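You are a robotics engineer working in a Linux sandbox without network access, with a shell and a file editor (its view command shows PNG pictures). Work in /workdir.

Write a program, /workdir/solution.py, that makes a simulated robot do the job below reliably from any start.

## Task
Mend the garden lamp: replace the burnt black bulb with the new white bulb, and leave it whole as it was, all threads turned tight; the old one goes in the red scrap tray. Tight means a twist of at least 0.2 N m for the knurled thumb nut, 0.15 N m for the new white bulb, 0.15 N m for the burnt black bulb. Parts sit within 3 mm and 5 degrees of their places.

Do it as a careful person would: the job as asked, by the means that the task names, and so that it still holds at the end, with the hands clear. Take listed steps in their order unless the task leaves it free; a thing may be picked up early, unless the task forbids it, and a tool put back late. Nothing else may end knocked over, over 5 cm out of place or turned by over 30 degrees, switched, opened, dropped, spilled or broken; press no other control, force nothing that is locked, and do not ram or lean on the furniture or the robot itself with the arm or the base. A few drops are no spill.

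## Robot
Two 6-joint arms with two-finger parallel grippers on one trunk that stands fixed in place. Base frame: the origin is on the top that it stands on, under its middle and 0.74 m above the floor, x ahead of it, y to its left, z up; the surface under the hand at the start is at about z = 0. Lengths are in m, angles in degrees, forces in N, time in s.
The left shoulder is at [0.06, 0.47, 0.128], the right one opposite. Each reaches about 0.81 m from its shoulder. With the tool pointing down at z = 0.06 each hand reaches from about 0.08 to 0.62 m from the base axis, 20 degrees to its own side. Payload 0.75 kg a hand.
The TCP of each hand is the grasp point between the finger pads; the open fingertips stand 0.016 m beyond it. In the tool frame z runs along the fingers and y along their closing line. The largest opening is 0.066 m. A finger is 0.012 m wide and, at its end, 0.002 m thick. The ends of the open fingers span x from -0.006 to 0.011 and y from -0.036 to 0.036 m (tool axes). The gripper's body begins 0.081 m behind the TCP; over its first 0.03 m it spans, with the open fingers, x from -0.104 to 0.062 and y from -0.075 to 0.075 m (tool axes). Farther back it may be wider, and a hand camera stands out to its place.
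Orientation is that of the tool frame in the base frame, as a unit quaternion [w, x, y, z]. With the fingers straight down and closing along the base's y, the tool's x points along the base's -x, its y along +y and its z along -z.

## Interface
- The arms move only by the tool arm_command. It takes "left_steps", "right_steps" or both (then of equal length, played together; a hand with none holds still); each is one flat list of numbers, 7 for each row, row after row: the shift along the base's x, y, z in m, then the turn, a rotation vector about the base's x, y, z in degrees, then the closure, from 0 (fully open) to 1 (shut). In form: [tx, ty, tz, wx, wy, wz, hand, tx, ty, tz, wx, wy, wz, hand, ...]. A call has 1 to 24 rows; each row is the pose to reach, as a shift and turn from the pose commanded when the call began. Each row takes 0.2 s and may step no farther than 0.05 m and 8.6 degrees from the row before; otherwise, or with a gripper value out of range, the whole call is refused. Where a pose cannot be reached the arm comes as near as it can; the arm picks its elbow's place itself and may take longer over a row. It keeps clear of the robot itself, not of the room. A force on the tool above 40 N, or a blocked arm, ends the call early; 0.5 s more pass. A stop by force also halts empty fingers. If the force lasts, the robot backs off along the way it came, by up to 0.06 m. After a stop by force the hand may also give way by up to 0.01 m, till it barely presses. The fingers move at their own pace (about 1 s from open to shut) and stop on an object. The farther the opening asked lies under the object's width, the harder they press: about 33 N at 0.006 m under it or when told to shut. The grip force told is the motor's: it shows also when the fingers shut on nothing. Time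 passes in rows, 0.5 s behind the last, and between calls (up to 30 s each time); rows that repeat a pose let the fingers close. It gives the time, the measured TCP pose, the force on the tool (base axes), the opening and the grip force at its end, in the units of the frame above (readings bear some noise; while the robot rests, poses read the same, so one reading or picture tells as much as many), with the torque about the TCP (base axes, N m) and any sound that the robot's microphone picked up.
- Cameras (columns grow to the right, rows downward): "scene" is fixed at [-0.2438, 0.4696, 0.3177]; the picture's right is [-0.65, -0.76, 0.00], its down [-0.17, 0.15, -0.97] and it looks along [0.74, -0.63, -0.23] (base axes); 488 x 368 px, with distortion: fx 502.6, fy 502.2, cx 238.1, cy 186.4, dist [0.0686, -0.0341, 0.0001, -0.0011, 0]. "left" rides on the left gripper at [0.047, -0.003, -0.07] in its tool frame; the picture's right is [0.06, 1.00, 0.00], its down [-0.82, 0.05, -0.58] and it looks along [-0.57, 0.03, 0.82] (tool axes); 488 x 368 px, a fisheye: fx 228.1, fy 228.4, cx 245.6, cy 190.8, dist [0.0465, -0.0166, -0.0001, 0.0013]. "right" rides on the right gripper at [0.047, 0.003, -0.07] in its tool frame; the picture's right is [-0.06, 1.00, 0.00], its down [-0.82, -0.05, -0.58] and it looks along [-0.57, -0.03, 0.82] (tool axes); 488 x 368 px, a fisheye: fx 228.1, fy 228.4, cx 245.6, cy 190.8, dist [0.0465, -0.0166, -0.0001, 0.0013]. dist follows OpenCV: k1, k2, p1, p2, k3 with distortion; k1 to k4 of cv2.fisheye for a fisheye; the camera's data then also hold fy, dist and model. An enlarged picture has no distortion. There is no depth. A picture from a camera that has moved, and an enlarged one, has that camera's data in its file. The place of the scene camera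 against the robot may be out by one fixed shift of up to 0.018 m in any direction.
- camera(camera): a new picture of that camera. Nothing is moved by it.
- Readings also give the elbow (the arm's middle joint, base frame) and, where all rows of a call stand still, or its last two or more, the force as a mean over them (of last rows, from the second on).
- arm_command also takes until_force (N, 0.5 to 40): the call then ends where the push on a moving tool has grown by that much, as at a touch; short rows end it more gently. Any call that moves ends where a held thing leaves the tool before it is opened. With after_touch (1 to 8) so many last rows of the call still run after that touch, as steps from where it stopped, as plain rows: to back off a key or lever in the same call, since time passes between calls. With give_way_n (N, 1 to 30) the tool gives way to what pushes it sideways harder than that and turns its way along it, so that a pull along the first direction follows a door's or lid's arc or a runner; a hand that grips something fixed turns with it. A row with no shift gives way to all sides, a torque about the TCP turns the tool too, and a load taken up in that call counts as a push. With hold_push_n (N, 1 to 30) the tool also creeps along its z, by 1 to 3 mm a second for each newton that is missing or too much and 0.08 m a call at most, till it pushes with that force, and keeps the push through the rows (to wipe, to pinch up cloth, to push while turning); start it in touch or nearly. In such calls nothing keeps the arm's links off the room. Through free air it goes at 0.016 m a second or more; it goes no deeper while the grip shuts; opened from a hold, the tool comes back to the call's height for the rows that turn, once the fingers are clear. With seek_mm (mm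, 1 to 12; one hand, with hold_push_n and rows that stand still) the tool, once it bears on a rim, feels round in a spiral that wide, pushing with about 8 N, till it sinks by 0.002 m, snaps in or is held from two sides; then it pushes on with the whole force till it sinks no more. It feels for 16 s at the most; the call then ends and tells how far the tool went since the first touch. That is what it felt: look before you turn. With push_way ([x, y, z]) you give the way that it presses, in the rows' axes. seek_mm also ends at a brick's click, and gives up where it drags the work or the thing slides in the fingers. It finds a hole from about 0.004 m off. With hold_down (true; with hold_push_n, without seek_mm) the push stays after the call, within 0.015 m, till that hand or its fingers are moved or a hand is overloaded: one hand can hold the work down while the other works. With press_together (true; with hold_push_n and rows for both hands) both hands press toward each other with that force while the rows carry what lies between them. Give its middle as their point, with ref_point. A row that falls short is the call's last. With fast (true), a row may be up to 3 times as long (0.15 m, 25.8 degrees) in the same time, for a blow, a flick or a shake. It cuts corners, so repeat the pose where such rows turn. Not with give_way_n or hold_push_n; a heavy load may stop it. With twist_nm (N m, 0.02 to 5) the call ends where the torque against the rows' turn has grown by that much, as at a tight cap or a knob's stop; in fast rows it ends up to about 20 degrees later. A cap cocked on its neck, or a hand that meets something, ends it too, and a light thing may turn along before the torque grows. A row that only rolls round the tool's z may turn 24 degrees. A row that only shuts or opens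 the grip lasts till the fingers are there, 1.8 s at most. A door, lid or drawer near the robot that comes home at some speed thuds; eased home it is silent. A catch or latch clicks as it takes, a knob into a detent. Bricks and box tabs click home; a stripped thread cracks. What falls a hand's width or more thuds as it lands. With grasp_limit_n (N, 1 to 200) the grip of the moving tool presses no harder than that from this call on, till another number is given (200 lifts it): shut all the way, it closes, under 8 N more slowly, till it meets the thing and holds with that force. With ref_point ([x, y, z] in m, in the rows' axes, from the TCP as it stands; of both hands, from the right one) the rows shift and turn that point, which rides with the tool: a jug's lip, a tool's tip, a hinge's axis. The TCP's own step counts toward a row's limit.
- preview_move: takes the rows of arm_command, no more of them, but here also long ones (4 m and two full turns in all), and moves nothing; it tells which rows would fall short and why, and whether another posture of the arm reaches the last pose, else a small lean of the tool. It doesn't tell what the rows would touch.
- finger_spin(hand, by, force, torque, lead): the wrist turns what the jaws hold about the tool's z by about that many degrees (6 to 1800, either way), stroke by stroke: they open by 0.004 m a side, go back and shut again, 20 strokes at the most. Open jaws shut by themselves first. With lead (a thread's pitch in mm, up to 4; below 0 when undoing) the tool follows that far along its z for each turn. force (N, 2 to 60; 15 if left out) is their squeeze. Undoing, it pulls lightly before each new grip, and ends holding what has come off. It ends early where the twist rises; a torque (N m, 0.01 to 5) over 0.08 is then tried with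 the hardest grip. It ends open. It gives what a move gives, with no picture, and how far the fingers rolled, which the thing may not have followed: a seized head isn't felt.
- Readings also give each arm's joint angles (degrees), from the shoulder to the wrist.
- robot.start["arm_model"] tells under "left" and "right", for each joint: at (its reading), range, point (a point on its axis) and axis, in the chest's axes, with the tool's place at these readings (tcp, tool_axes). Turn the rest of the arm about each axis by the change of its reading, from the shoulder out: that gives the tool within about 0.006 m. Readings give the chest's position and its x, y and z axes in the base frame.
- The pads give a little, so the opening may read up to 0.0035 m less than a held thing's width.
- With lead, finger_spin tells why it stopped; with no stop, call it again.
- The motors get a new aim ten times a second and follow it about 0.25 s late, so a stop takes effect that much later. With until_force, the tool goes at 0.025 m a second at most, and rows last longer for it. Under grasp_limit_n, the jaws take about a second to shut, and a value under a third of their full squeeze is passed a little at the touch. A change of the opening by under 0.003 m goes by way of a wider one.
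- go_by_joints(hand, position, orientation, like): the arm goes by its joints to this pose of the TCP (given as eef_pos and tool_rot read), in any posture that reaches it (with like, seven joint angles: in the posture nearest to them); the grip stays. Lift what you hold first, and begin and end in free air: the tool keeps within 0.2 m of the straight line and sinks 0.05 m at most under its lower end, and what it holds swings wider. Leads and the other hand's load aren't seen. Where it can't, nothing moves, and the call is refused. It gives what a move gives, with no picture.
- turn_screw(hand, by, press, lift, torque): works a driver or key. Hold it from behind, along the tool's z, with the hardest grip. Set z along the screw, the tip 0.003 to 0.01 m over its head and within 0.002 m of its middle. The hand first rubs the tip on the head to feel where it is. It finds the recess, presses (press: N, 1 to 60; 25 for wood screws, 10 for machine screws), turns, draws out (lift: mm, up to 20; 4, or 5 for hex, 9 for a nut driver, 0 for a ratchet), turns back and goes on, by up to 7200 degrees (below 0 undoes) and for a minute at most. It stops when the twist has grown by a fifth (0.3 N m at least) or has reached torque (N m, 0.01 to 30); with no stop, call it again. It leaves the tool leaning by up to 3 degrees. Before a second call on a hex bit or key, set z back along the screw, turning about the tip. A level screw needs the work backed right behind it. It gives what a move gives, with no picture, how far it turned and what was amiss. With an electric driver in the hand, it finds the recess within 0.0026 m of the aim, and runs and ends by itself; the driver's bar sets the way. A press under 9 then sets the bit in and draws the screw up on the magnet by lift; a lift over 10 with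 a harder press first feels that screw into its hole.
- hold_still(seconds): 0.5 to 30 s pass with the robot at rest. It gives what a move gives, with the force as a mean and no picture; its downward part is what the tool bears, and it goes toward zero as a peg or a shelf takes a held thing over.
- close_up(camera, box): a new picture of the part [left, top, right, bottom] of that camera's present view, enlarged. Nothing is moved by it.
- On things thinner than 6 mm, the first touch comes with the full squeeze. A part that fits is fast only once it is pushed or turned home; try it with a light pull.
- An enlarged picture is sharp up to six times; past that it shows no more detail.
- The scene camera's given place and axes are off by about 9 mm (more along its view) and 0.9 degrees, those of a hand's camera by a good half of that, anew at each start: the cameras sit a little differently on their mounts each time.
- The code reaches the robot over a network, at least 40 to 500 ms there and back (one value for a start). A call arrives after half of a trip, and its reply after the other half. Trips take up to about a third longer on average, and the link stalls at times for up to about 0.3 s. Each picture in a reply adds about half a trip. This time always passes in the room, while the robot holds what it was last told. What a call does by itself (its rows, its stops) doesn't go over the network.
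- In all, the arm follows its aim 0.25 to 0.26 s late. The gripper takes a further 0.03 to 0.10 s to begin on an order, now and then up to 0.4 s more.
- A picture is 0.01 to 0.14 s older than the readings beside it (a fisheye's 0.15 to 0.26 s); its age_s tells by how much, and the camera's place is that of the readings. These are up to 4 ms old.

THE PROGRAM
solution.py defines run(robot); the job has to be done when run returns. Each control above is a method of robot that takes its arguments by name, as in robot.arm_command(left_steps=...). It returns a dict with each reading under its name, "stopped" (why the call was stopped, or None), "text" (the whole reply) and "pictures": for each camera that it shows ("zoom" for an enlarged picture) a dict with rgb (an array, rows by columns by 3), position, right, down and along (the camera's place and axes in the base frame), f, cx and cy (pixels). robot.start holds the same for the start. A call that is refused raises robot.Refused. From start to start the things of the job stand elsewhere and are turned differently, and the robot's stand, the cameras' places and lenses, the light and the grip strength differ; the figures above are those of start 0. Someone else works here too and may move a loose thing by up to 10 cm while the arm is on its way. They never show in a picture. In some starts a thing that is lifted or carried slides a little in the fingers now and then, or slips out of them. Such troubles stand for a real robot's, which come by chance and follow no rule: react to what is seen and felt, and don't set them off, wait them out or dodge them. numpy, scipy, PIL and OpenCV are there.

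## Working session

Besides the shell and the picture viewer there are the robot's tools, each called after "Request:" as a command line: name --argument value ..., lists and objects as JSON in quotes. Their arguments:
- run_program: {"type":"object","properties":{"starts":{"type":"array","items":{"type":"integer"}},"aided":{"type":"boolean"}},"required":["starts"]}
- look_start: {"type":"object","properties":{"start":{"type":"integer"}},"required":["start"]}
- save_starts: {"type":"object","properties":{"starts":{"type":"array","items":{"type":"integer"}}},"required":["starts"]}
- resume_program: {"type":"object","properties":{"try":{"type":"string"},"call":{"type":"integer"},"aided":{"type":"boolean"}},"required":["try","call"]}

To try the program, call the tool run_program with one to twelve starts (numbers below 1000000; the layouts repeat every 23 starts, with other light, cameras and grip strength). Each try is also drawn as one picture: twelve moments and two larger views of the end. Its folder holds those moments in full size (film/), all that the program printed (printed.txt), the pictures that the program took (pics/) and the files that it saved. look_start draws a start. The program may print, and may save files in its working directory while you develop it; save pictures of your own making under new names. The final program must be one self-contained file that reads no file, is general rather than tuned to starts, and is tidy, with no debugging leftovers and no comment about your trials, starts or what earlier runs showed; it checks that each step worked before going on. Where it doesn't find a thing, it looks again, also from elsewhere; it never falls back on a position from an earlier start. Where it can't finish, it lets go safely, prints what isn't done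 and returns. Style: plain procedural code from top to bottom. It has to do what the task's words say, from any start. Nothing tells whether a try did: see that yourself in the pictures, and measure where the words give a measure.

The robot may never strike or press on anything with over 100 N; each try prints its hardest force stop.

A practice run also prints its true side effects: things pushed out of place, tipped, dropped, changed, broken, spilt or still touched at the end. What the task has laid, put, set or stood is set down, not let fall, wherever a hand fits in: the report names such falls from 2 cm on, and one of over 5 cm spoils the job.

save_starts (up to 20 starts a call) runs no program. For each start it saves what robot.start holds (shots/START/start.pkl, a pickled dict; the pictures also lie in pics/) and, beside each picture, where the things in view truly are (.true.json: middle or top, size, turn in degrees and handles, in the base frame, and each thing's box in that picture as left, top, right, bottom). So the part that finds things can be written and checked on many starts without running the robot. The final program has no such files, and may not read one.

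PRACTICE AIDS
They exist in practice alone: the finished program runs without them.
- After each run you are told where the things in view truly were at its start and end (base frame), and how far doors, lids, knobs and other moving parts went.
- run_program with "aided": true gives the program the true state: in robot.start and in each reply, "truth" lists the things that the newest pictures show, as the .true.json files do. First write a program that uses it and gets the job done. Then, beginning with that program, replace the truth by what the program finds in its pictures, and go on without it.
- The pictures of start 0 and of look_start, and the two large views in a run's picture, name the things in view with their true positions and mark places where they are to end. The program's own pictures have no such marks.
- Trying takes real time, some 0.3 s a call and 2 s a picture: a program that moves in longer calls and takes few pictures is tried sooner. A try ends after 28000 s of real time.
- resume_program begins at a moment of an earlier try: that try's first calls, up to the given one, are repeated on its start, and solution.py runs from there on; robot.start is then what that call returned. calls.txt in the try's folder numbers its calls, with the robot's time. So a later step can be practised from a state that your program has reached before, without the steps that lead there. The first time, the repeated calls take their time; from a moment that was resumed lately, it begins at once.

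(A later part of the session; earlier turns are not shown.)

```bash
cd /workdir && cat src/f_move.py src/c_parts.py
```

```text
# ---------------------------------------------------------------- moving

PLAY = np.array([0.1, 0.75, 0.33, 0.15, 0.22, 0.17])     # degrees that each joint lags behind its command
UNLOADED = np.array([True, False, False, True, False, True])     # joints that bear next to no weight
FULL_GAP = 0.066


class Trouble(Exception):
    """A step that could not be done."""


def leaned(arm, T):
    """The pose T, leaned into the arm's reach if need be."""
    T = T if stretch(arm, T) > 0.003 else reachable(arm, T)
    if T is None:
        raise Trouble('a pose is out of the reach of the %s arm' % arm['hand'])
    return T


def tool(arm):
    return chain(arm, arm['q'] + arm['offset'])[0]


def set_reading(arm, T):
    q = solve(arm, T, arm['q'])
    if q is not None:
        arm['q'] = q


def set_aim(arm, T):
    """Notes the pose that the arm is commanded to, and the joint angles for it."""
    q = solve(arm, T, arm['q'])
    arm['aim'], arm['command'] = T, arm['q'].copy() if q is None else q


def take_readings(job, reply):
    for hand, arm in job['arms'].items():
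        if hand + '_eef_pos' in reply:
            arm['q'] = np.array(reply[hand + '_joint angles'])[arm['joints']] * arm['sign']
            set_reading(arm, read_pose(reply, hand))
            arm.update(gap=reply[hand + '_finger_gap'], squeeze=reply[hand + '_grasp_force'],
                       torque=np.array(reply[hand + '_torque']))


def call(job, name, **arguments):
    """Runs one control of the robot and takes in its readings."""
    reply = getattr(job['robot'], name)(**arguments)
    take_readings(job, reply)
    return reply


def command_joints(job, arm, q):
    """Sends the arm to these joint angles; after that the commanded pose is known exactly."""
    T, like = chain(arm, q)[0], np.zeros(7)
    like[arm['joints']] = q * arm['sign']
    x, y, z, w = Rotation.from_matrix(T[:3, :3]).as_quat()
    call(job, 'go_by_joints', hand=arm['hand'], position=T[:3, 3].tolist(), orientation=[w, x, y, z], like=like.tolist())
    set_aim(arm, T)


def play_rows(job, arm, rows, **options):
    """Plays rows and keeps track of the commanded pose. Tells whether all of them ran."""
    reply = call(job, 'arm_command', **{arm['hand'] + '_steps': [float(v) for row in rows for v in row]}, **options)
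    last, read = np.array(rows[-1], float), chain(arm, arm['q'])[0]
    aim = pose(arm['aim'][:3, 3] + last[:3], rot(np.radians(last[3:6])) @ arm['aim'][:3, :3])
    short = twist(read, aim)
    arm['stop'] = reply['stopped'] or ('fell short' if norm(short[:3]) > 0.04 or norm(short[3:]) > 0.15 else '')
    if arm['stop'] or 'out of reach' in reply['text']:
        set_aim(arm, read)
        arm['sag'] = np.clip(arm['sag'], -2 * PLAY, 2 * PLAY)
        with suppress(job['robot'].Refused):
            command_joints(job, arm, arm['q'] + arm['sag'])
    else:
        set_aim(arm, aim)
    return not arm['stop']


def jump(job, arm, q):
    """Goes through free air by the joints, and notes how far they sag."""
    before = arm['q'].copy()
    command_joints(job, arm, q)
    arm['sag'] = np.where(UNLOADED, 0, arm['command'] - arm['q'] - np.sign(arm['q'] - before) * PLAY)


def lead_of(arm):
    """How far each joint's command lies beyond the one that would just bear the arm where it is."""
    return np.clip(arm['command'] - arm['q'] - arm['sag'], -2.5 * PLAY, 2.5 * PLAY)


def follow(job, arm, path, **options):
    """Plays a path of joint angles, leading each joint by its play. Tells whether it ran to the end."""
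    for first in range(0, len(path), 21):
        before = anchor = arm['q'].copy()
        lead = lead_of(arm)
        sag, last, rows = arm['command'] - before - lead, arm['aim'], []
        for q in path[first:first + 21]:
            way, moving = np.sign(q - anchor), np.abs(q - anchor) > 0.03
            lead, anchor = np.where(moving, way * np.maximum(PLAY, way * lead), lead), np.where(moving, q, anchor)
            aim = chain(arm, q + lead + sag)[0]
            step = twist(last, aim)
            parts = int(max(norm(step[:3]) / 0.049, norm(step[3:]) / np.radians(8.5))) + 1
            for k in range(1, parts + 1):
                row = twist(arm['aim'], pose(last[:3, 3] + step[:3] * k / parts, rot(step[3:] * k / parts) @ last[:3, :3]))
                rows.append([*row[:3], *np.degrees(row[3:]), arm['closure']])
            last = aim
        if not play_rows(job, arm, rows[:24], **options):
            return False
        job['log'](arm, before, q)
        went = ((arm['q'] - before) * np.sign(lead) > 0.08) & ~UNLOADED
        arm['sag'] = np.where(went, arm['command'] - arm['q'] - np.sign(lead) * PLAY, arm['sag'])
    return True


def straight_way(arm, A, B, pace):
    """Tool poses, one a row, on the straight line from A to B, each with joint angles near those for it."""
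    start, goal = (arm['q'] if A is None else joints_for(arm, A)), joints_for(arm, B)
    if start is None or goal is None:
        raise Trouble('a pose is out of the reach of the %s arm' % arm['hand'])
    A = tool(arm) if A is None else A
    turn = max(abs(goal[5] - start[5]), np.degrees(norm(twist(A, B)[3:])))
    count = int(1.25 * max(norm(B[:3, 3] - A[:3, 3]) / pace, turn / 7.5)) + 1
    for s in np.arange(1, count + 1) / count:
        s -= 0.25 * np.sin(2 * np.pi * s) / (2 * np.pi)
        q = start + s * (goal - start) + arm['offset']
        yield pose(A[:3, 3] + s * (B[:3, 3] - A[:3, 3]), chain(arm, q)[0][:3, :3]), q


def move(job, arm, T, pace=0.03):
    """Takes the tool along a straight line to the true pose T."""
    path = []
    for between, near in straight_way(arm, None, T, pace):
        q = solve(arm, between, near) if stretch(arm, between) > 0.002 else None
        path.append((near if q is None else q) - arm['offset'])
    if not follow(job, arm, path):
        raise Trouble('the %s arm was stopped on its way' % arm['hand'])


def lower(job, arm, T, point, stride=0.003, across=None, steer=True):
    """Sinks step by step until a point that rides with the tool is as low as the pose T would put it.

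    The joints that carry the arm never turn back on the way, which keeps them from sticking and jumping.
    With across, it goes on trimming until the point is that near its place. False if the way is blocked."""
    behind, trims, point = 0.0, 0, np.array(point, float)
    weight = 1 / np.array([0.0003, 0.0003, 0.0006, np.radians(1.2), np.radians(1.2), np.radians(0.4)])
    for _ in range(40):
        here, J = chain(arm, arm['q'] + arm['offset'])
        J[:3] += np.cross(J[3:].T, here[:3, :3] @ point).T
        error = np.r_[apply(T, point) - apply(here, point), twist(here, T)[3:]]
        job['trace'](arm, error)
        if norm(error[:2]) > 0.03 or norm(error[3:]) > 0.5:
            raise Trouble('the %s hand is not over its goal' % arm['hand'])
        if error[2] > -0.0007:
            trims += 1
            if across is None or norm(error[:2]) < across or trims > 5 or error[2] > 0.0015:
                return True
        error[2] = -np.clip(-error[2], 0, max(stride, -0.4 * error[2] if steer else 0))
        if not steer:
            error[[0, 1, 3, 4, 5]] = 0
        down = np.linalg.lstsq(J, [0, 0, -0.001, 0, 0, 0], rcond=None)[0]
        way = np.where(UNLOADED, 0, np.sign(np.where(np.abs(down) > 0.02, down, lead_of(arm))))
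        A = np.vstack([J * weight[:, None], np.diag([1, 0.3, 0.3, 1, 0.3, 0.3])])
        step = lsq_linear(A, np.r_[error * weight, np.zeros(6)], (np.where(way > 0, 0, -9.0), np.where(way < 0, 0, 9.0))).x
        step[UNLOADED & (np.abs(step) < [0.035, 0, 0, 0.3, 0, 0.3])] = 0
        count = 2 + int(-error[2] / 0.004)
        if not follow(job, arm, [arm['q'] + step * k / count for k in range(1, count + 1)]):
            return False
        sunk = apply(here, point)[2] - apply(tool(arm), point)[2]
        behind = max(0.0, 0.8 * behind - (J @ step)[2] - sunk)
        if behind > (0.007 if steer else 0.003):
            break
    return False


def steady(job, arm, T):
    """Puts the command in the middle of the joints' play, drawn toward T, so that the hand does not creep off as it works."""
    here, J = chain(arm, arm['q'] + arm['offset'])
    pull = twist(here, T) * (1, 1, 1, 1, 1, 0)
    pull[2] += np.sign(pull[2]) * np.clip(2 * (abs(pull[2]) - 0.0015), 0, 0.004)
    row = twist(arm['aim'], chain(arm, arm['q'] + arm['sag'] + np.linalg.solve(J, pull))[0])
    if 0.0012 < norm(row[:3]) < 0.045 and norm(row[3:]) < 0.14:
        play_rows(job, arm, [[*row[:3], *np.degrees(row[3:]), arm['closure']]])


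def closure_for(gap):
    return float(np.clip(1 - gap / FULL_GAP, 0, 1))


def roll_rows(arm, plan):
    """Rows that only roll the wrist and work the grip, from pairs of the last joint's angle and a closure."""
    rows, now = [], arm['command'][5]
    for angle, closure in plan:
        parts = int(abs(angle - now) / 23.8) + 1
        for k in range(1, parts + 1):
            rows.append([0, 0, 0, *(arm['aim'][:3, 2] * (now + (angle - now) * k / parts - arm['command'][5])), closure])
        now, arm['closure'] = angle, closure
    return rows


def set_gap(job, arm, gap):
    """Asks the fingers for this opening; on a wider thing they press the harder the narrower it is."""
    if abs(closure_for(gap) - arm['closure']) > 0.001:
        play_rows(job, arm, roll_rows(arm, [(arm['command'][5], closure_for(gap))]))


def dome(radius, height, last=80, first=0):
    return [(radius * np.cos(a), height + radius * np.sin(a)) for a in np.radians(np.arange(first, last + 1, 10))]


def body_shape():
    return joined(lathe([(48.15, 2.8), (48.15, 18), (44.8, 21.4)], CAST, 26, stretch=39.9),
                  lathe([(36.5, 21), (41.4, 21), (41.4, 28), (36.5, 28)], CAST, hollow=True),
                  lathe([(36, 21), (36, 21.5)], HIDDEN),
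                  lathe([(14.2, 21), (19, 21), (19, 47), (14.2, 47)], WHITE, hollow=True), lathe([(14, 21), (14, 46.8)], BLACK),
                  *[lathe([(10.3, 21), (10.3, 28)], CAST, 12, x=x) for x in (-66, 66)],
                  *[lathe([(3, 28), (3, 42.3), (2, 43.5)], BRASS, 12, x=x) for x in (-66, 66)])


def guard_shape():
    bend = [(35.0, 4)] + [(35 * np.cos(a), 59.2 + 29.6 * np.sin(a)) for a in np.radians(np.linspace(0, 72, 7))]
    bars = [wire([(r * np.cos(a), r * np.sin(a), z) for r, z in bend], np.array([-np.sin(a), np.cos(a), 0]), 1.8, BLACK)
            for a in np.radians([45, 135, 225, 315])]
    hoop = [(35.2 + 1.54 * np.cos(a), 44.4 + 1.54 * np.sin(a)) for a in np.arange(6) * np.pi / 3]
    return joined(lathe([(29.3, 0), (40.66, 0), (40.66, 4.1), (29.3, 4.1)], BLACK, hollow=True),
                  slab(36, 76, -9.66, 9.66, 0, 4.1, BLACK), slab(-76, -36, -9.66, 9.66, 0, 4.1, BLACK),
                  lathe([(11.66, 83.2), (11.66, 97.3)], BLACK, 24), lathe(hoop, BLACK, 12, hollow=True), *bars)


def glass_shape():
    top = [(28.5 * np.cos(a)**0.93, 64 + 22 * np.sin(a)**0.93) for a in np.radians(np.arange(0, 86, 10))]
    return lathe([(34.8, 0), (34.8, 4.2), (28.5, 4.2)] + top, GLASS)


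def bulb_shape(material, radius):
    neck = [(13, 24), (13.5, 28), (15.1, 34), (18.1, 40), (21.1, 45.7)]
    return joined(lathe([(4, 0), (9, 3), (12, 6)], HIDDEN, 12), lathe([(12, 6), (13, 7.5), (13, 24)], STEEL, 24),
                  lathe(neck + dome(radius, 53.5, first=-10), material))


def nut_shape():
    return joined(lathe([(7.2, 0), (7.2, 6.1), (12.65, 6.1), (12.65, 15)], BRASS, 24), lathe([(3, 15), (3, 15.1)], BLACK, 12))


def tray_shape():
    def ring(x, y, z):
        corners = [(a * (x - 10), b * (y - 10), 90 * k) for k, (a, b) in enumerate([(1, 1), (-1, 1), (-1, -1), (1, -1)])]
        return [(cx + 10 * np.cos(t), cy + 10 * np.sin(t), z) for cx, cy, first in corners for t in np.radians(first + np.arange(0, 91, 30))]
    return loft([ring(61, 71, 0), ring(65, 75, 30)], RED)


def finger_shape(gap):
    """Both fingers in the tool's frame."""
    y = gap * 500
    rings = [[(-20, y + 5.1, -34), (17, y + 5.1, -34), (18.3, y + 23.3, -34), (-21.1, y + 23.3, -34)],
             [(-1.8, y, 16), (8.2, y, 16), (8.2, y + 1.5, 16), (-1.8, y + 1.5, 16)]]
    return joined(loft(rings, BLACK), loft([[(a, -b, c) for a, b, c in ring[::-1]] for ring in rings], BLACK),
                  slab(-25, 25, y + 2, y + 30, -65, -28, HIDDEN), slab(-25, 25, -y - 30, -y - 2, -65, -28, HIDDEN))


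def recoloured(mesh, material):
    return dict(mesh, material=np.full_like(mesh['material'], material))


# What is known of each kind of thing; heights count from its foot.
#   colour, size, middle   how it shows from afar: material, width and height of the patch
#   period                 the turn after which it looks the same, 0 if it is round
#   discs                  the room it takes: x, radius and top of upright cylinders
#   grip, pad              the height at which it is held, and that point in the tool's frame
#   width, opening, force  the fingers' gap on it and round it, and their squeeze when carrying it
#   seat, rest, entry      height of its foot over the lamp's: fixed, lying loose, and just touching on the way down
#   pitch, tight           its thread, and the twist to which it is tightened
NUT = dict(shape=nut_shape(), colour=BRASS, size=0.025, middle=0.012, period=0, discs=[(0, 0.013, 0.015)],
           grip=0.0105, pad=(0.0015, 0, 0.0095), slack=(0.0018, 0.0018, 0.0025), width=0.0258, opening=0.036, force=30,
           seat=0.033, rest=0.0387, entry=0.0435, pitch=0.001,
           spin=10, spare=0.0005, wring=50, tight=0.23, sweep=42, pace=23.5, extra=2)
BULB = dict(size=0.045, middle=0.05, period=0, discs=[(0, 0.023, 0.076)],
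            grip=0.0535, pad=(0.001, 0, 0.005), slack=(0.0018, 0.0018, 0.0035), width=0.0425, opening=0.058, force=16,
            seat=0.021, rest=0.03, entry=0.047, pitch=0.0036,
            spin=15, spare=0.0024, wring=19, tight=0.18, sweep=94, pace=6, extra=0)
PARTS = {
    'body': dict(shape=body_shape(), colour=CAST, size=0.12, middle=0.02, period=180,
                 discs=[(-0.04, 0.049, 0.028), (0.04, 0.049, 0.028), (0, 0.061, 0.028), (0, 0.02, 0.047),
                        (-0.066, 0.005, 0.044), (0.066, 0.005, 0.044)]),
    'tray': dict(shape=tray_shape(), colour=RED, size=0.14, middle=0.02, period=180, discs=[(0, 0.095, 0.03)]),
    'guard': dict(shape=guard_shape(), colour=BLACK, size=0.09, middle=0.035, period=180,
                  discs=[(0, 0.037, 0.085), (0, 0.02, 0.097), (-0.06, 0.018, 0.004), (0.06, 0.018, 0.004)],
                  grip=0.0865, pad=(0.003, 0, 0.011), slack=(0.0015, 0.0018, 0.0025), width=0.0236, opening=0.036, force=33,
                  seat=0.029, rest=0.029, entry=0.0435, clear=0.11),
    'glass': dict(shape=glass_shape(), colour=GLASS, size=0.065, middle=0.04, period=0, discs=[(0, 0.034, 0.087)],
                  grip=0.048, pad=(0.002, 0, 0.01), slack=(0.002, 0.0018, 0.004), width=0.0565, opening=0.066, force=18,
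                  seat=0.021, rest=0.021, entry=0.029, clear=0.099),
    'nut a': dict(NUT, x=0.066), 'nut b': dict(NUT, x=-0.066),
    'old bulb': dict(BULB, shape=bulb_shape(BLACK, 22.5), colour=BLACK),
    'new bulb': dict(BULB, shape=bulb_shape(WHITE, 22.8), colour=WHITE)}

# A bulb that has fallen over counts as a thing of its own, with its foot under the globe and its x toward the cap.
LYING = pose((0.0523, 0, 0.0116), rot((0, np.radians(-78), 0)))
PARTS.update({'fallen ' + name: dict({key: PARTS[name][key] for key in ('colour', 'size', 'pad', 'slack', 'width', 'opening', 'force')},
                                     shape=moved(LYING, PARTS[name]['shape']), middle=0.023, period=360, grip=0.0227,
                                     discs=[(0, 0.023, 0.046), (0.038, 0.016, 0.03)])
              for name in ('old bulb', 'new bulb')})


def on_lamp(name, level):
    """Pose of a part in the lamp's frame with its foot at one of its named heights."""
    return pose((PARTS[name].get('x', 0), 0, PARTS[name][level]))
```

```bash
cd /workdir && cat src/g_look.py src/h_way.py src/i_find.py
```

```text
# ---------------------------------------------------------------- calibrating and looking

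# The estimate holds, for each arm, six joint offsets (degrees) and its camera's turn (degrees) and shift (mm),
# and then the lamp's x, y (mm) and heading (degrees).
SLOT = {'left': 0, 'right': 12}
SPREAD = np.array(([2.0, 1.5, 1.5, 4.0, 3.0, 3.0] + [0.4] * 3 + [4.0] * 3) * 2 + [100.0, 100.0, 30.0])
DRIFT = np.array(([0.02] * 6 + [0.0] * 6) * 2 + [0.1, 0.1, 0.1])


def mount_of(arm, x):
    v = x[SLOT[arm['hand']] + 6:][:6]
    return pose(v[3:] / 1000, rot(np.radians(v[:3]))) @ arm['nominal']


def camera_of(arm, x):
    return chain(arm, arm['q'] + x[SLOT[arm['hand']]:][:6])[0] @ mount_of(arm, x)


def lamp_of(x):
    return pose((x[24] / 1000, x[25] / 1000, 0), rot_z(x[26]))


def correct(job, predict, found, floor):
    """Takes a fitted pose into the estimate; predict gives that pose for an estimate."""
    def residual(x):
        D = inv(found['T']) @ predict(x)
        return np.r_[rotvec(D), D[:3, 3]]
    x0, P = job['x'], job['P'] + np.diag(DRIFT**2)
    noise = 2 * np.linalg.inv(found['info'] + np.eye(6)) + np.diag(np.repeat([np.radians(floor[0]), floor[1]], 3)**2)
    x = x0
    for _ in range(2):
        r = residual(x)
        H = np.column_stack([residual(x + 1e-3 * e) - r for e in np.eye(len(x))]) / 1e-3
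        K = P @ H.T @ np.linalg.inv(H @ P @ H.T + noise)
        x = x0 - K @ (r + H @ (x0 - x))
    P = P - K @ H @ P
    job['x'], job['P'] = x, (P + P.T) / 2
    for hand, arm in job['arms'].items():
        arm['offset'], arm['mount'] = x[SLOT[hand]:][:6], mount_of(arm, x)


def loosen_lamp(job, T, mm, degrees):
    """Starts the lamp's part of the estimate afresh at the pose T."""
    job['x'][24:] = 1000 * T[0, 3], 1000 * T[1, 3], heading(T[:3, 0])
    job['P'][24:], job['P'][:, 24:] = 0, 0
    job['P'][24:, 24:] = np.diag([mm**2, mm**2, degrees**2])


def snap(job, arm):
    """A picture of the hand's camera; the arm's joints are brought up to its moment."""
    pic = dict(call(job, 'camera', camera=arm['hand'])['pictures'][arm['hand']])
    set_reading(arm, camera_pose(pic) @ inv(arm['nominal']))
    return pic


def eye(arm):
    return tool(arm) @ arm['mount']


def place_of(job, name):
    """Pose of a part in the base frame, wherever it is now."""
    holder, T = job['parts'][name]
    return T if holder == 'table' else job['lamp'] @ T if holder == 'lamp' else tool(job['arms'][holder]) @ T


def holder_of(job, name):
    """'table', 'lamp' or a hand; None for a bulb that has fallen over, or a thing that is not yet found."""
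    return job['parts'][name][0] if name in job['parts'] else None


def held_by(job, arm):
    return next((name for name, (holder, _) in job['parts'].items() if holder == arm['hand']), None)


def lamp_parts(job):
    return [name for name in job['parts'] if holder_of(job, name) == 'lamp']


def standing(T):
    return pose(T[:3, 3], rot_z(heading(T[:3, 0])))


def shape_of(job, name):
    """Shape of a part as it shows now: under the guard, the glass only veils what is behind it."""
    if name == 'glass' and {'glass', 'guard'} <= set(job['seated']):
        return recoloured(PARTS[name]['shape'], MAT)
    return PARTS[name]['shape']


def around(job, arm, leave_out):
    """The fingers and everything known but these parts, in the frame of the hand's camera."""
    view = inv(eye(arm))
    return [moved(inv(arm['mount']), finger_shape(arm['gap']))] + [
        moved(view @ place_of(job, name), shape_of(job, name)) for name in job['parts'] if name not in leave_out]


def see_fingers(job, arm, pic):
    """Finds how the camera sits on the hand from the outline of the fingers."""
    fingers, T = finger_shape(arm['gap']), inv(arm['mount'])
    found = best_fit(fit(pic, fingers, T @ pose((0, 0, dz)), [], [0.3] * 3 + [5] * 3, (12, 8, 5, 3, 1.5, 0.8), T)
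                     for dz in (0, -0.006, 0.006))
    if found['share'] > 0.6:
        correct(job, lambda x: inv(mount_of(arm, x)), found, (0.05, 0.0001))
    return found['share'] > 0.6


def lamp_shape(job):
    """The body with the parts that are known to sit in their seats."""
    return joined(*[moved(job['parts'][name][1], shape_of(job, name)) for name in job['seated']])


def see_lamp(job, arm, pic, reach=0):
    """Fits the lamp near its known place and corrects the estimate. Tells whether it was there."""
    shape, others = lamp_shape(job), around(job, arm, job['seated'])
    T = inv(eye(arm)) @ lamp_of(job['x'])
    found = fit(pic, shape, T, others, [1, 1, 4, 5, 5, 2], (4, 2, 1.2, 0.8))
    if found['share'] < 0.75 or reach:
        loose = [8] * 3 + [25] * 3 if reach else [1, 1, 8, 12, 12, 3]
        T = slide(pic, shape, T, others, reach or 24)[1]
        found = best_fit([found, fit(pic, shape, T, others, loose, (6, 4, 3, 1.5, 0.8, 0.8))])
    job['note']('lamp', arm, pic, shape, found, others)
    if found['share'] < 0.6 or found['count'] < 80:
        return False
    shift = inv(lamp_of(job['x'])) @ eye(arm) @ found['T']
    if not reach and (norm(shift[:2, 3]) > 0.002 or abs(heading(shift[:3, 0])) > 0.8):
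        loosen_lamp(job, eye(arm) @ found['T'], 5, 3)
    correct(job, lambda x: inv(camera_of(arm, x)) @ lamp_of(x), found, (0.15, 0.0004))
    seen, level = eye(arm) @ found['T'], lamp_of(job['x'])
    near = np.clip(apply(inv(level), tool(arm)[:3, 3]), (-0.066, 0, 0.03), (0.066, 0, 0.045))
    job['lamp'] = pose(apply(seen, near) - apply(level, near)) @ level
    return True


def fit_held(arm, pic, name, T, others):
    """Fits a held part that was last at T. It may have slid down the fingers; the guard, or a part that was knocked, may also have swung."""
    part, down = PARTS[name], -eye(arm)[2, :3]
    turn, widths = 4 if part['period'] else 0.01, (4, 2, 1.2, 0.8)
    starts = [pose(down * slid) @ T for slid in (0, 0.003, 0.006, 0.009)]
    found = best_fit((fit(pic, part['shape'], S, others, [0.3, 0.3, turn, 3, 3, 3], widths) for S in starts), 'even')
    starts, pivot = [found['T']] * (name == 'guard' or arm['knocked']), inv(arm['mount']) @ pose(part['pad'])
    if found['even'] < (0.8 if arm['knocked'] else 0.6):
        starts += [pivot @ pose((0, 0, dz), spin((0, 1, 0), a)) @ inv(pivot) @ T for a in (-22, -10, 10, 22) for dz in (0, 0.005)]
    swung = best_fit([found] + [fit(pic, part['shape'], S, others, [5, 5, turn, 4, 4, 4], widths) for S in starts], 'even')
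    return swung if name == 'guard' or swung['even'] > found['even'] + 0.06 else found


def fit_loose(pic, name, T, others, at_lamp):
    """Fits a part that was last at T; the guard may sit askew on the lamp."""
    shape, turn = PARTS[name]['shape'], 4 if PARTS[name]['period'] else 0.01
    found = fit(pic, shape, T, others, [0.3, 0.3, turn, 3, 3, 3], (4, 2, 1.2, 0.8))
    if found['share'] < 0.75:
        found = best_fit([found, fit(pic, shape, slide(pic, shape, T, others, 24)[1], others, [0.3, 0.3, turn, 5, 5, 4])])
    if at_lamp and name == 'guard':
        askew = fit(pic, shape, found['T'], others, [5, 5, turn, 4, 4, 4], (4, 2, 1.2, 0.8))
        found = askew if askew['share'] > found['share'] - 0.01 else found
    return found


def see_part(job, arm, pic, name, least=0.55):
    """Fits a loose or held part near its known place and notes where it is. Tells whether it was there."""
    holder, T, others = job['parts'][name][0], inv(eye(arm)) @ place_of(job, name), around(job, arm, [name])
    found = fit_held(arm, pic, name, T, others) if holder == arm['hand'] else fit_loose(pic, name, T, others, holder == 'lamp')
    job['note'](name, arm, pic, PARTS[name]['shape'], found, others)
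    if found['share'] < least or found['count'] < 25:
        return False
    T = eye(arm) @ found['T']
    job['parts'][name] = holder, standing(T) if holder == 'table' else inv(job['lamp'] if holder == 'lamp' else tool(arm)) @ T
    return True


# ---------------------------------------------------------------- free room and ways through it

CELL = 0.01
CELLS = np.stack(np.meshgrid(np.arange(0, 0.7, CELL), np.arange(-0.6, 0.6, CELL), [0.0], indexing='ij'), -1)[:, :, 0]
HIGH = 0.16     # a height of the TCP at which the fingers pass over every part


def cell_of(points):
    index = np.round((np.asarray(points)[..., :2] - CELLS[0, 0, :2]) / CELL).astype(int)
    return tuple(np.moveaxis(np.clip(index, 0, np.array(CELLS.shape[:2]) - 1), -1, 0))


def chart(job, arm, pic):
    """Notes where the picture shows bare mat, and where paper: a leaflet that stands and leans back."""
    masks, P = colours(pic), apply(inv(eye(arm)), CELLS)
    uv, far = project(pic, P), np.linalg.norm(P, axis=-1)
    h, w = pic['rgb'].shape[:2]
    seen = (uv[..., 0] > 3) & (uv[..., 0] < w - 4) & (uv[..., 1] > 3) & (uv[..., 1] < h - 4) & (P[..., 2] > 0.5 * far) & (far < 0.5)
    mat, white = (sample(masks[m].astype(np.float32), uv) > 0.9 for m in (MAT, WHITE))
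    dark = sample(ndimage.maximum_filter(masks[BLACK], 5).astype(np.float32), uv) > 0
    doubt = seen & ~mat & ~dark
    known = joined(*[recoloured(mesh, BLACK) for mesh in around(job, arm, [])])
    doubt[doubt] = first_hit(known, unit(P[doubt]))[0] > 1
    job['free'] = job['free'] & ~doubt | seen & mat
    job['mat'] |= seen & mat
    job['paper'] |= doubt & white
    labels, count = ndimage.label(job['paper'] & ~job['mat'], np.ones((3, 3)))
    sheets = np.isin(labels, 1 + np.flatnonzero(np.bincount(labels.ravel(), minlength=count + 1)[1:] > 45))
    behind = np.cumsum(np.cumsum(sheets, axis=0) > 0, axis=0) * CELL
    job['hill'] = ndimage.maximum_filter(np.minimum(1.55 * behind, 0.27), 3)


def hand_points(gap):
    """Points on the outside of the hand, in the tool's frame."""
    g = 500 * gap
    fingers = [(x, side * (g + y), z) for side in (-1, 1) for x, y, z in
               [(3, 2, 16), (-11, 13, -10), (13, 13, -10), (-21, 23, -34), (18, 23, -34), (-22, 32, -58), (22, 32, -58)]]
    body = [(x, y, z) for x in (-104, -63, -21, 21, 62) for y in (-75, -37, 0, 37, 75) for z in (-81, -111) if x > -100 or abs(y) < 40]
    camera = [(x, y, -62) for x in (32, 62) for y in (-15, 15)]
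    back = [(-125, -25, -120), (-125, 25, -120)] + [(x, y, -200) for x in (-45, 45) for y in (-45, 45)]
    return np.array(fingers + body + camera + back) / 1000


def discs_of(job, leave_out):
    """Upright cylinders (x, y, radius, top) round the camera pole and the parts that stand on the table or the lamp."""
    discs = [(0.0, 0.0, 0.03, 2.0), (0.0, 0.0, 0.055, 0.12)]
    for name, (holder, _) in job['parts'].items():
        if holder in ('table', 'lamp') and name not in leave_out:
            T = place_of(job, name)
            discs += [(*apply(T, (x, 0, 0))[:2], radius, T[2, 3] + top) for x, radius, top in PARTS[name]['discs']]
    return np.array(discs)


def clearance(job, points, discs):
    """The least distance of these points from the cylinders and from the leaflet."""
    beside = np.linalg.norm(points[:, None, :2] - discs[:, :2], axis=-1) - discs[:, 2]
    hill = job['hill'][cell_of(points)]
    return min(np.maximum(beside, points[:, None, 2] - discs[:, 3]).min(), np.where(hill > 0, 0.6 * (points[:, 2] - hill), 1).min())


def at_height(T, z):
    return raised(T, z - T[2, 3])


def travel(job, arm, T):
    """Goes up, across and down to the pose T: an empty hand over everything, a loaded one no higher than it has to."""
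    here, name, points, discs = tool(arm), held_by(job, arm), hand_points(arm['gap']), discs_of(job, [])
    if name:
        points = np.vstack([points, apply(job['parts'][name][1], PARTS[name]['shape']['points'][::5])])
    near = norm(T[:2, 3] - here[:2, 3]) < 0.012 and norm(twist(here, T)[3:]) < 0.2
    lowest = max(here[2, 3], T[2, 3], 0 if name or near else HIGH)
    middle = pose((0.27, (here[1, 3] + T[1, 3]) / 2, 0))
    for height in np.arange(lowest, lowest + 0.16, 0.012):
        for turns in ([], [middle @ pose(R=here[:3, :3]), middle @ pose(R=T[:3, :3])]):
            way = [reachable(arm, at_height(P, height)) for P in [here, *turns, T]]
            if any(P is None for P in way):
                continue
            swept = np.vstack([apply(P, points) for A, B in zip(way, way[1:]) for P, _ in straight_way(arm, A, B, 0.025)])
            if near or swept[:, 2].min() > 0.038 and clearance(job, swept, discs) > (0.01 if height < HIGH else 0.004):
                for P in way + [T]:
                    if P is T and norm(twist(way[-1], T)) > 1e-4 or P is way[-1] or norm(twist(tool(arm), P)[:3]) > 0.006:
                        move(job, arm, P, 0.022 if name else 0.035)
                return
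    raise Trouble('the %s arm finds no clear way' % arm['hand'])


def standby(arm):
    return pose((0.27, 0.44 if arm['hand'] == 'left' else -0.44, 0.22), upright(0))


def park(job, arm):
    if norm(twist(tool(arm), standby(arm))[:3]) > 0.04:
        travel(job, arm, standby(arm))


def use(job, arm):
    """Makes room for this arm."""
    for other in job['arms'].values():
        if other is not arm:
            park(job, other)


# ---------------------------------------------------------------- finding things

TOUR = [('right', 0.22, -0.30), ('right', 0.36, -0.22), ('right', 0.20, -0.08), ('right', 0.38, -0.05),
        ('left', 0.20, 0.05), ('left', 0.38, 0.03), ('left', 0.42, 0.18), ('left', 0.22, 0.22)]


def likely_spots(job, arm, pic, name, others):
    """Places on the table where the picture shows the part's colour with mat round it, the likeliest first."""
    part, masks, camera = PARTS[name], colours(pic), eye(arm)
    blur = 0.3 * part['size'] * pic['f'] / (camera[2, 3] - part['middle'])
    score = (cv2.GaussianBlur(masks[part['colour']].astype(np.float32), (0, 0), blur)
             * cv2.GaussianBlur(masks[MAT].astype(np.float32), (0, 0), 2.2 * blur))
    v, u = np.nonzero((score == ndimage.maximum_filter(score, int(2 * blur) + 1)) & (score > 0.06))
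    rays = sight(pic, np.column_stack([u, v])[np.argsort(-score[v, u])]).reshape(-1, 3)
    rays = rays[first_hit(joined(*others), rays)[0] > 1] @ camera[:3, :3].T
    spots = [camera[:3, 3] + ray * (part['middle'] - camera[2, 3]) / ray[2] for ray in rays if ray[2] < -0.45]
    return [(x, y, 0) for x, y, _ in spots if 0.03 < x < 0.63 and abs(y) < 0.58][:4]


def search(job, arm, pic, name):
    """Looks for a thing anywhere on the table in this picture and notes its place. Tells whether it is there."""
    part, lamp = PARTS[name], name == 'body'
    shape = lamp_shape(job) if lamp else part['shape']
    others = around(job, arm, lamp_parts(job) if lamp else [name, name.replace('fallen ', '')])
    yaw = heading(place_of(job, name)[:3, 0]) if name in job['parts'] else 0.0
    yaws = yaw - part['period'] / 2 + np.arange(0, part['period'] or 1, 15)
    sigma = [5, 5, 10, 25, 25, 20] if lamp else [1, 1, 10 if part['period'] else 0.01, 10, 10, 8]
    for spot in likely_spots(job, arm, pic, name, others):
        reach = 6 + 0.3 * part['size'] * pic['f'] / eye(arm)[2, 3]
        tries = sorted((slide(pic, shape, inv(eye(arm)) @ pose(spot, rot_z(a)), others, reach) for a in yaws), key=lambda t: -t[0])
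        found = best_fit(fit(pic, shape, T, others, sigma, (6, 4, 3, 1.5, 0.8, 0.8)) for _, T in tries[:2])
        T = eye(arm) @ found['T']
        job['note']('search ' + name, arm, pic, shape, found, others)
        whole = len(outline(pic, shape, found['T'], [])['P'])
        if found['share'] > 0.68 and found['count'] > max(25, 0.6 * whole) and abs(T[2, 3]) < (0.04 if lamp else 0.015):
            if lamp:
                job['lamp'] = pose((*T[:2, 3], 0), standing(T)[:3, :3])
                loosen_lamp(job, T, 25, 8)
            else:
                job['parts'][name] = 'table', standing(T)
            return True
    return False


def view_from(job, arm, spot, height, turn=0.0, back=0.0):
    """A picture from over this spot, or from as near to it as the arm gets; None if it gets nowhere near."""
    azimuth, discs = bearing(arm, spot), discs_of(job, [])
    for short in np.arange(back, back + 0.2, 0.03):
        T = reachable(arm, pose(np.r_[spot[:2], height] - short * rot_z(azimuth)[:, 0], upright(azimuth + turn)), 25)
        if T is not None and clearance(job, apply(T, hand_points(arm['gap'])), discs) > 0.02:
            use(job, arm)
            travel(job, arm, T)
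            return snap(job, arm)
    return None


def on_seat(job, arm, pic, name):
    """Looks whether a loose part lies in its place on the lamp, and notes it if so."""
    if 'rest' not in PARTS[name] or not see_lamp(job, arm, pic):
        return False
    before, job['parts'][name] = job['parts'][name], ('lamp', on_lamp(name, 'rest'))
    if see_part(job, arm, pic, name, 0.7) and norm(job['parts'][name][1][:2, 3] - on_lamp(name, 'rest')[:2, 3]) < 0.005:
        return True
    job['parts'][name] = before
    return False


def find(job, name):
    """Searches for a thing, first round its last known place: standing on the table, on its seat, or fallen over."""
    busy = [arm for arm in job['arms'].values() if held_by(job, arm)]
    views = [(job['arms'][hand], np.array([x, y, 0]), 0.24, turn) for turn in (0, 50) for hand, x, y in TOUR]
    near_lamp = name in job['parts'] and norm(place_of(job, name)[:2, 3] - job['lamp'][:2, 3]) < 0.1
    if name in job['parts']:
        last = place_of(job, name)[:3, 3]
        arm = min(busy or job['arms'].values(), key=lambda a: norm(tool(a)[:3, 3] - last))
        views.sort(key=lambda v: norm(v[1] - last) + 0.1 * (v[0] is not arm) + 0.3 * bool(v[3]))
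        views = [(arm, last, 0.2, turn) for turn in (0, 80, -80)] + views
    for arm, spot, height, turn in views:
        pic = view_from(job, arm, spot, height, turn) if not busy or arm is busy[0] else None
        if pic is None:
            continue
        if near_lamp and on_seat(job, arm, pic, name):
            return
        if search(job, arm, pic, name) and (name != 'body' or see_lamp(job, arm, pic, 10)):
            return
        if 'fallen ' + name in PARTS and search(job, arm, pic, 'fallen ' + name):
            job['parts'].pop(name, None)
            return
    raise Trouble('the %s is not to be found' % name)


def locate(job, arm, name):
    """Looks at a part and searches for it if it is not there. It is a trouble if it has fallen over, or off the lamp."""
    holder, pic = holder_of(job, name), snap(job, arm)
    if holder == 'lamp' and not see_lamp(job, arm, pic):
        find(job, 'body')
    elif name not in job['seated'] and not see_part(job, arm, pic, name):
        find(job, name)
    if holder_of(job, name) != holder:
        raise Trouble('the %s has fallen' % name)


def calibrate(job, arm):
    """Looks at the lamp from several sides, which tells how far the arm's joints are off their readings."""
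    good = 0
    for turn, back, height in [(0, 0.05, 0.21), (70, 0.02, HIGH), (-70, 0.02, HIGH), (0, 0.13, HIGH), (35, 0, 0.2), (-35, 0.08, 0.2)]:
        pic = view_from(job, arm, job['lamp'][:3, 3], height, turn, back)
        if pic is not None and (see_lamp(job, arm, pic, 10 if good else 44) or search(job, arm, pic, 'body') and see_lamp(job, arm, pic, 10)):
            good += 1
            if good > 2:
                chart(job, arm, pic)
            if good == 4:
                return
    if good < 2:
        raise Trouble('the %s hand gets no good view of the lamp' % arm['hand'])


def survey(job):
    """Finds the lamp, the tray and the new bulb, calibrates both arms and charts the table."""
    arms, pictures = job['arms'], job['robot'].start['pictures']
    sure = {hand: see_fingers(job, arm, dict(pictures[hand])) for hand, arm in arms.items()}
    seen = any(search(job, arm, dict(pictures[hand]), 'body') for hand, arm in arms.items())
    for hand, arm in arms.items():
        jump(job, arm, joints_for(arm, raised(standby(arm), 0.02)))
        if not sure[hand]:
            see_fingers(job, arm, snap(job, arm))
    if not seen:
        find(job, 'body')
    for hand in ('left', 'right'):
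        calibrate(job, arms[hand])
        for spot in [np.array([x, y, 0]) for side, x, y in TOUR if side == hand]:
            pic = view_from(job, arms[hand], spot, 0.24)
            if pic is not None:
                for name in ('tray', 'new bulb'):
                    if name not in job['parts']:
                        search(job, arms[hand], pic, name)
                chart(job, arms[hand], pic)
    for name in ('tray', 'new bulb'):
        if name not in job['parts']:
            find(job, name)
```

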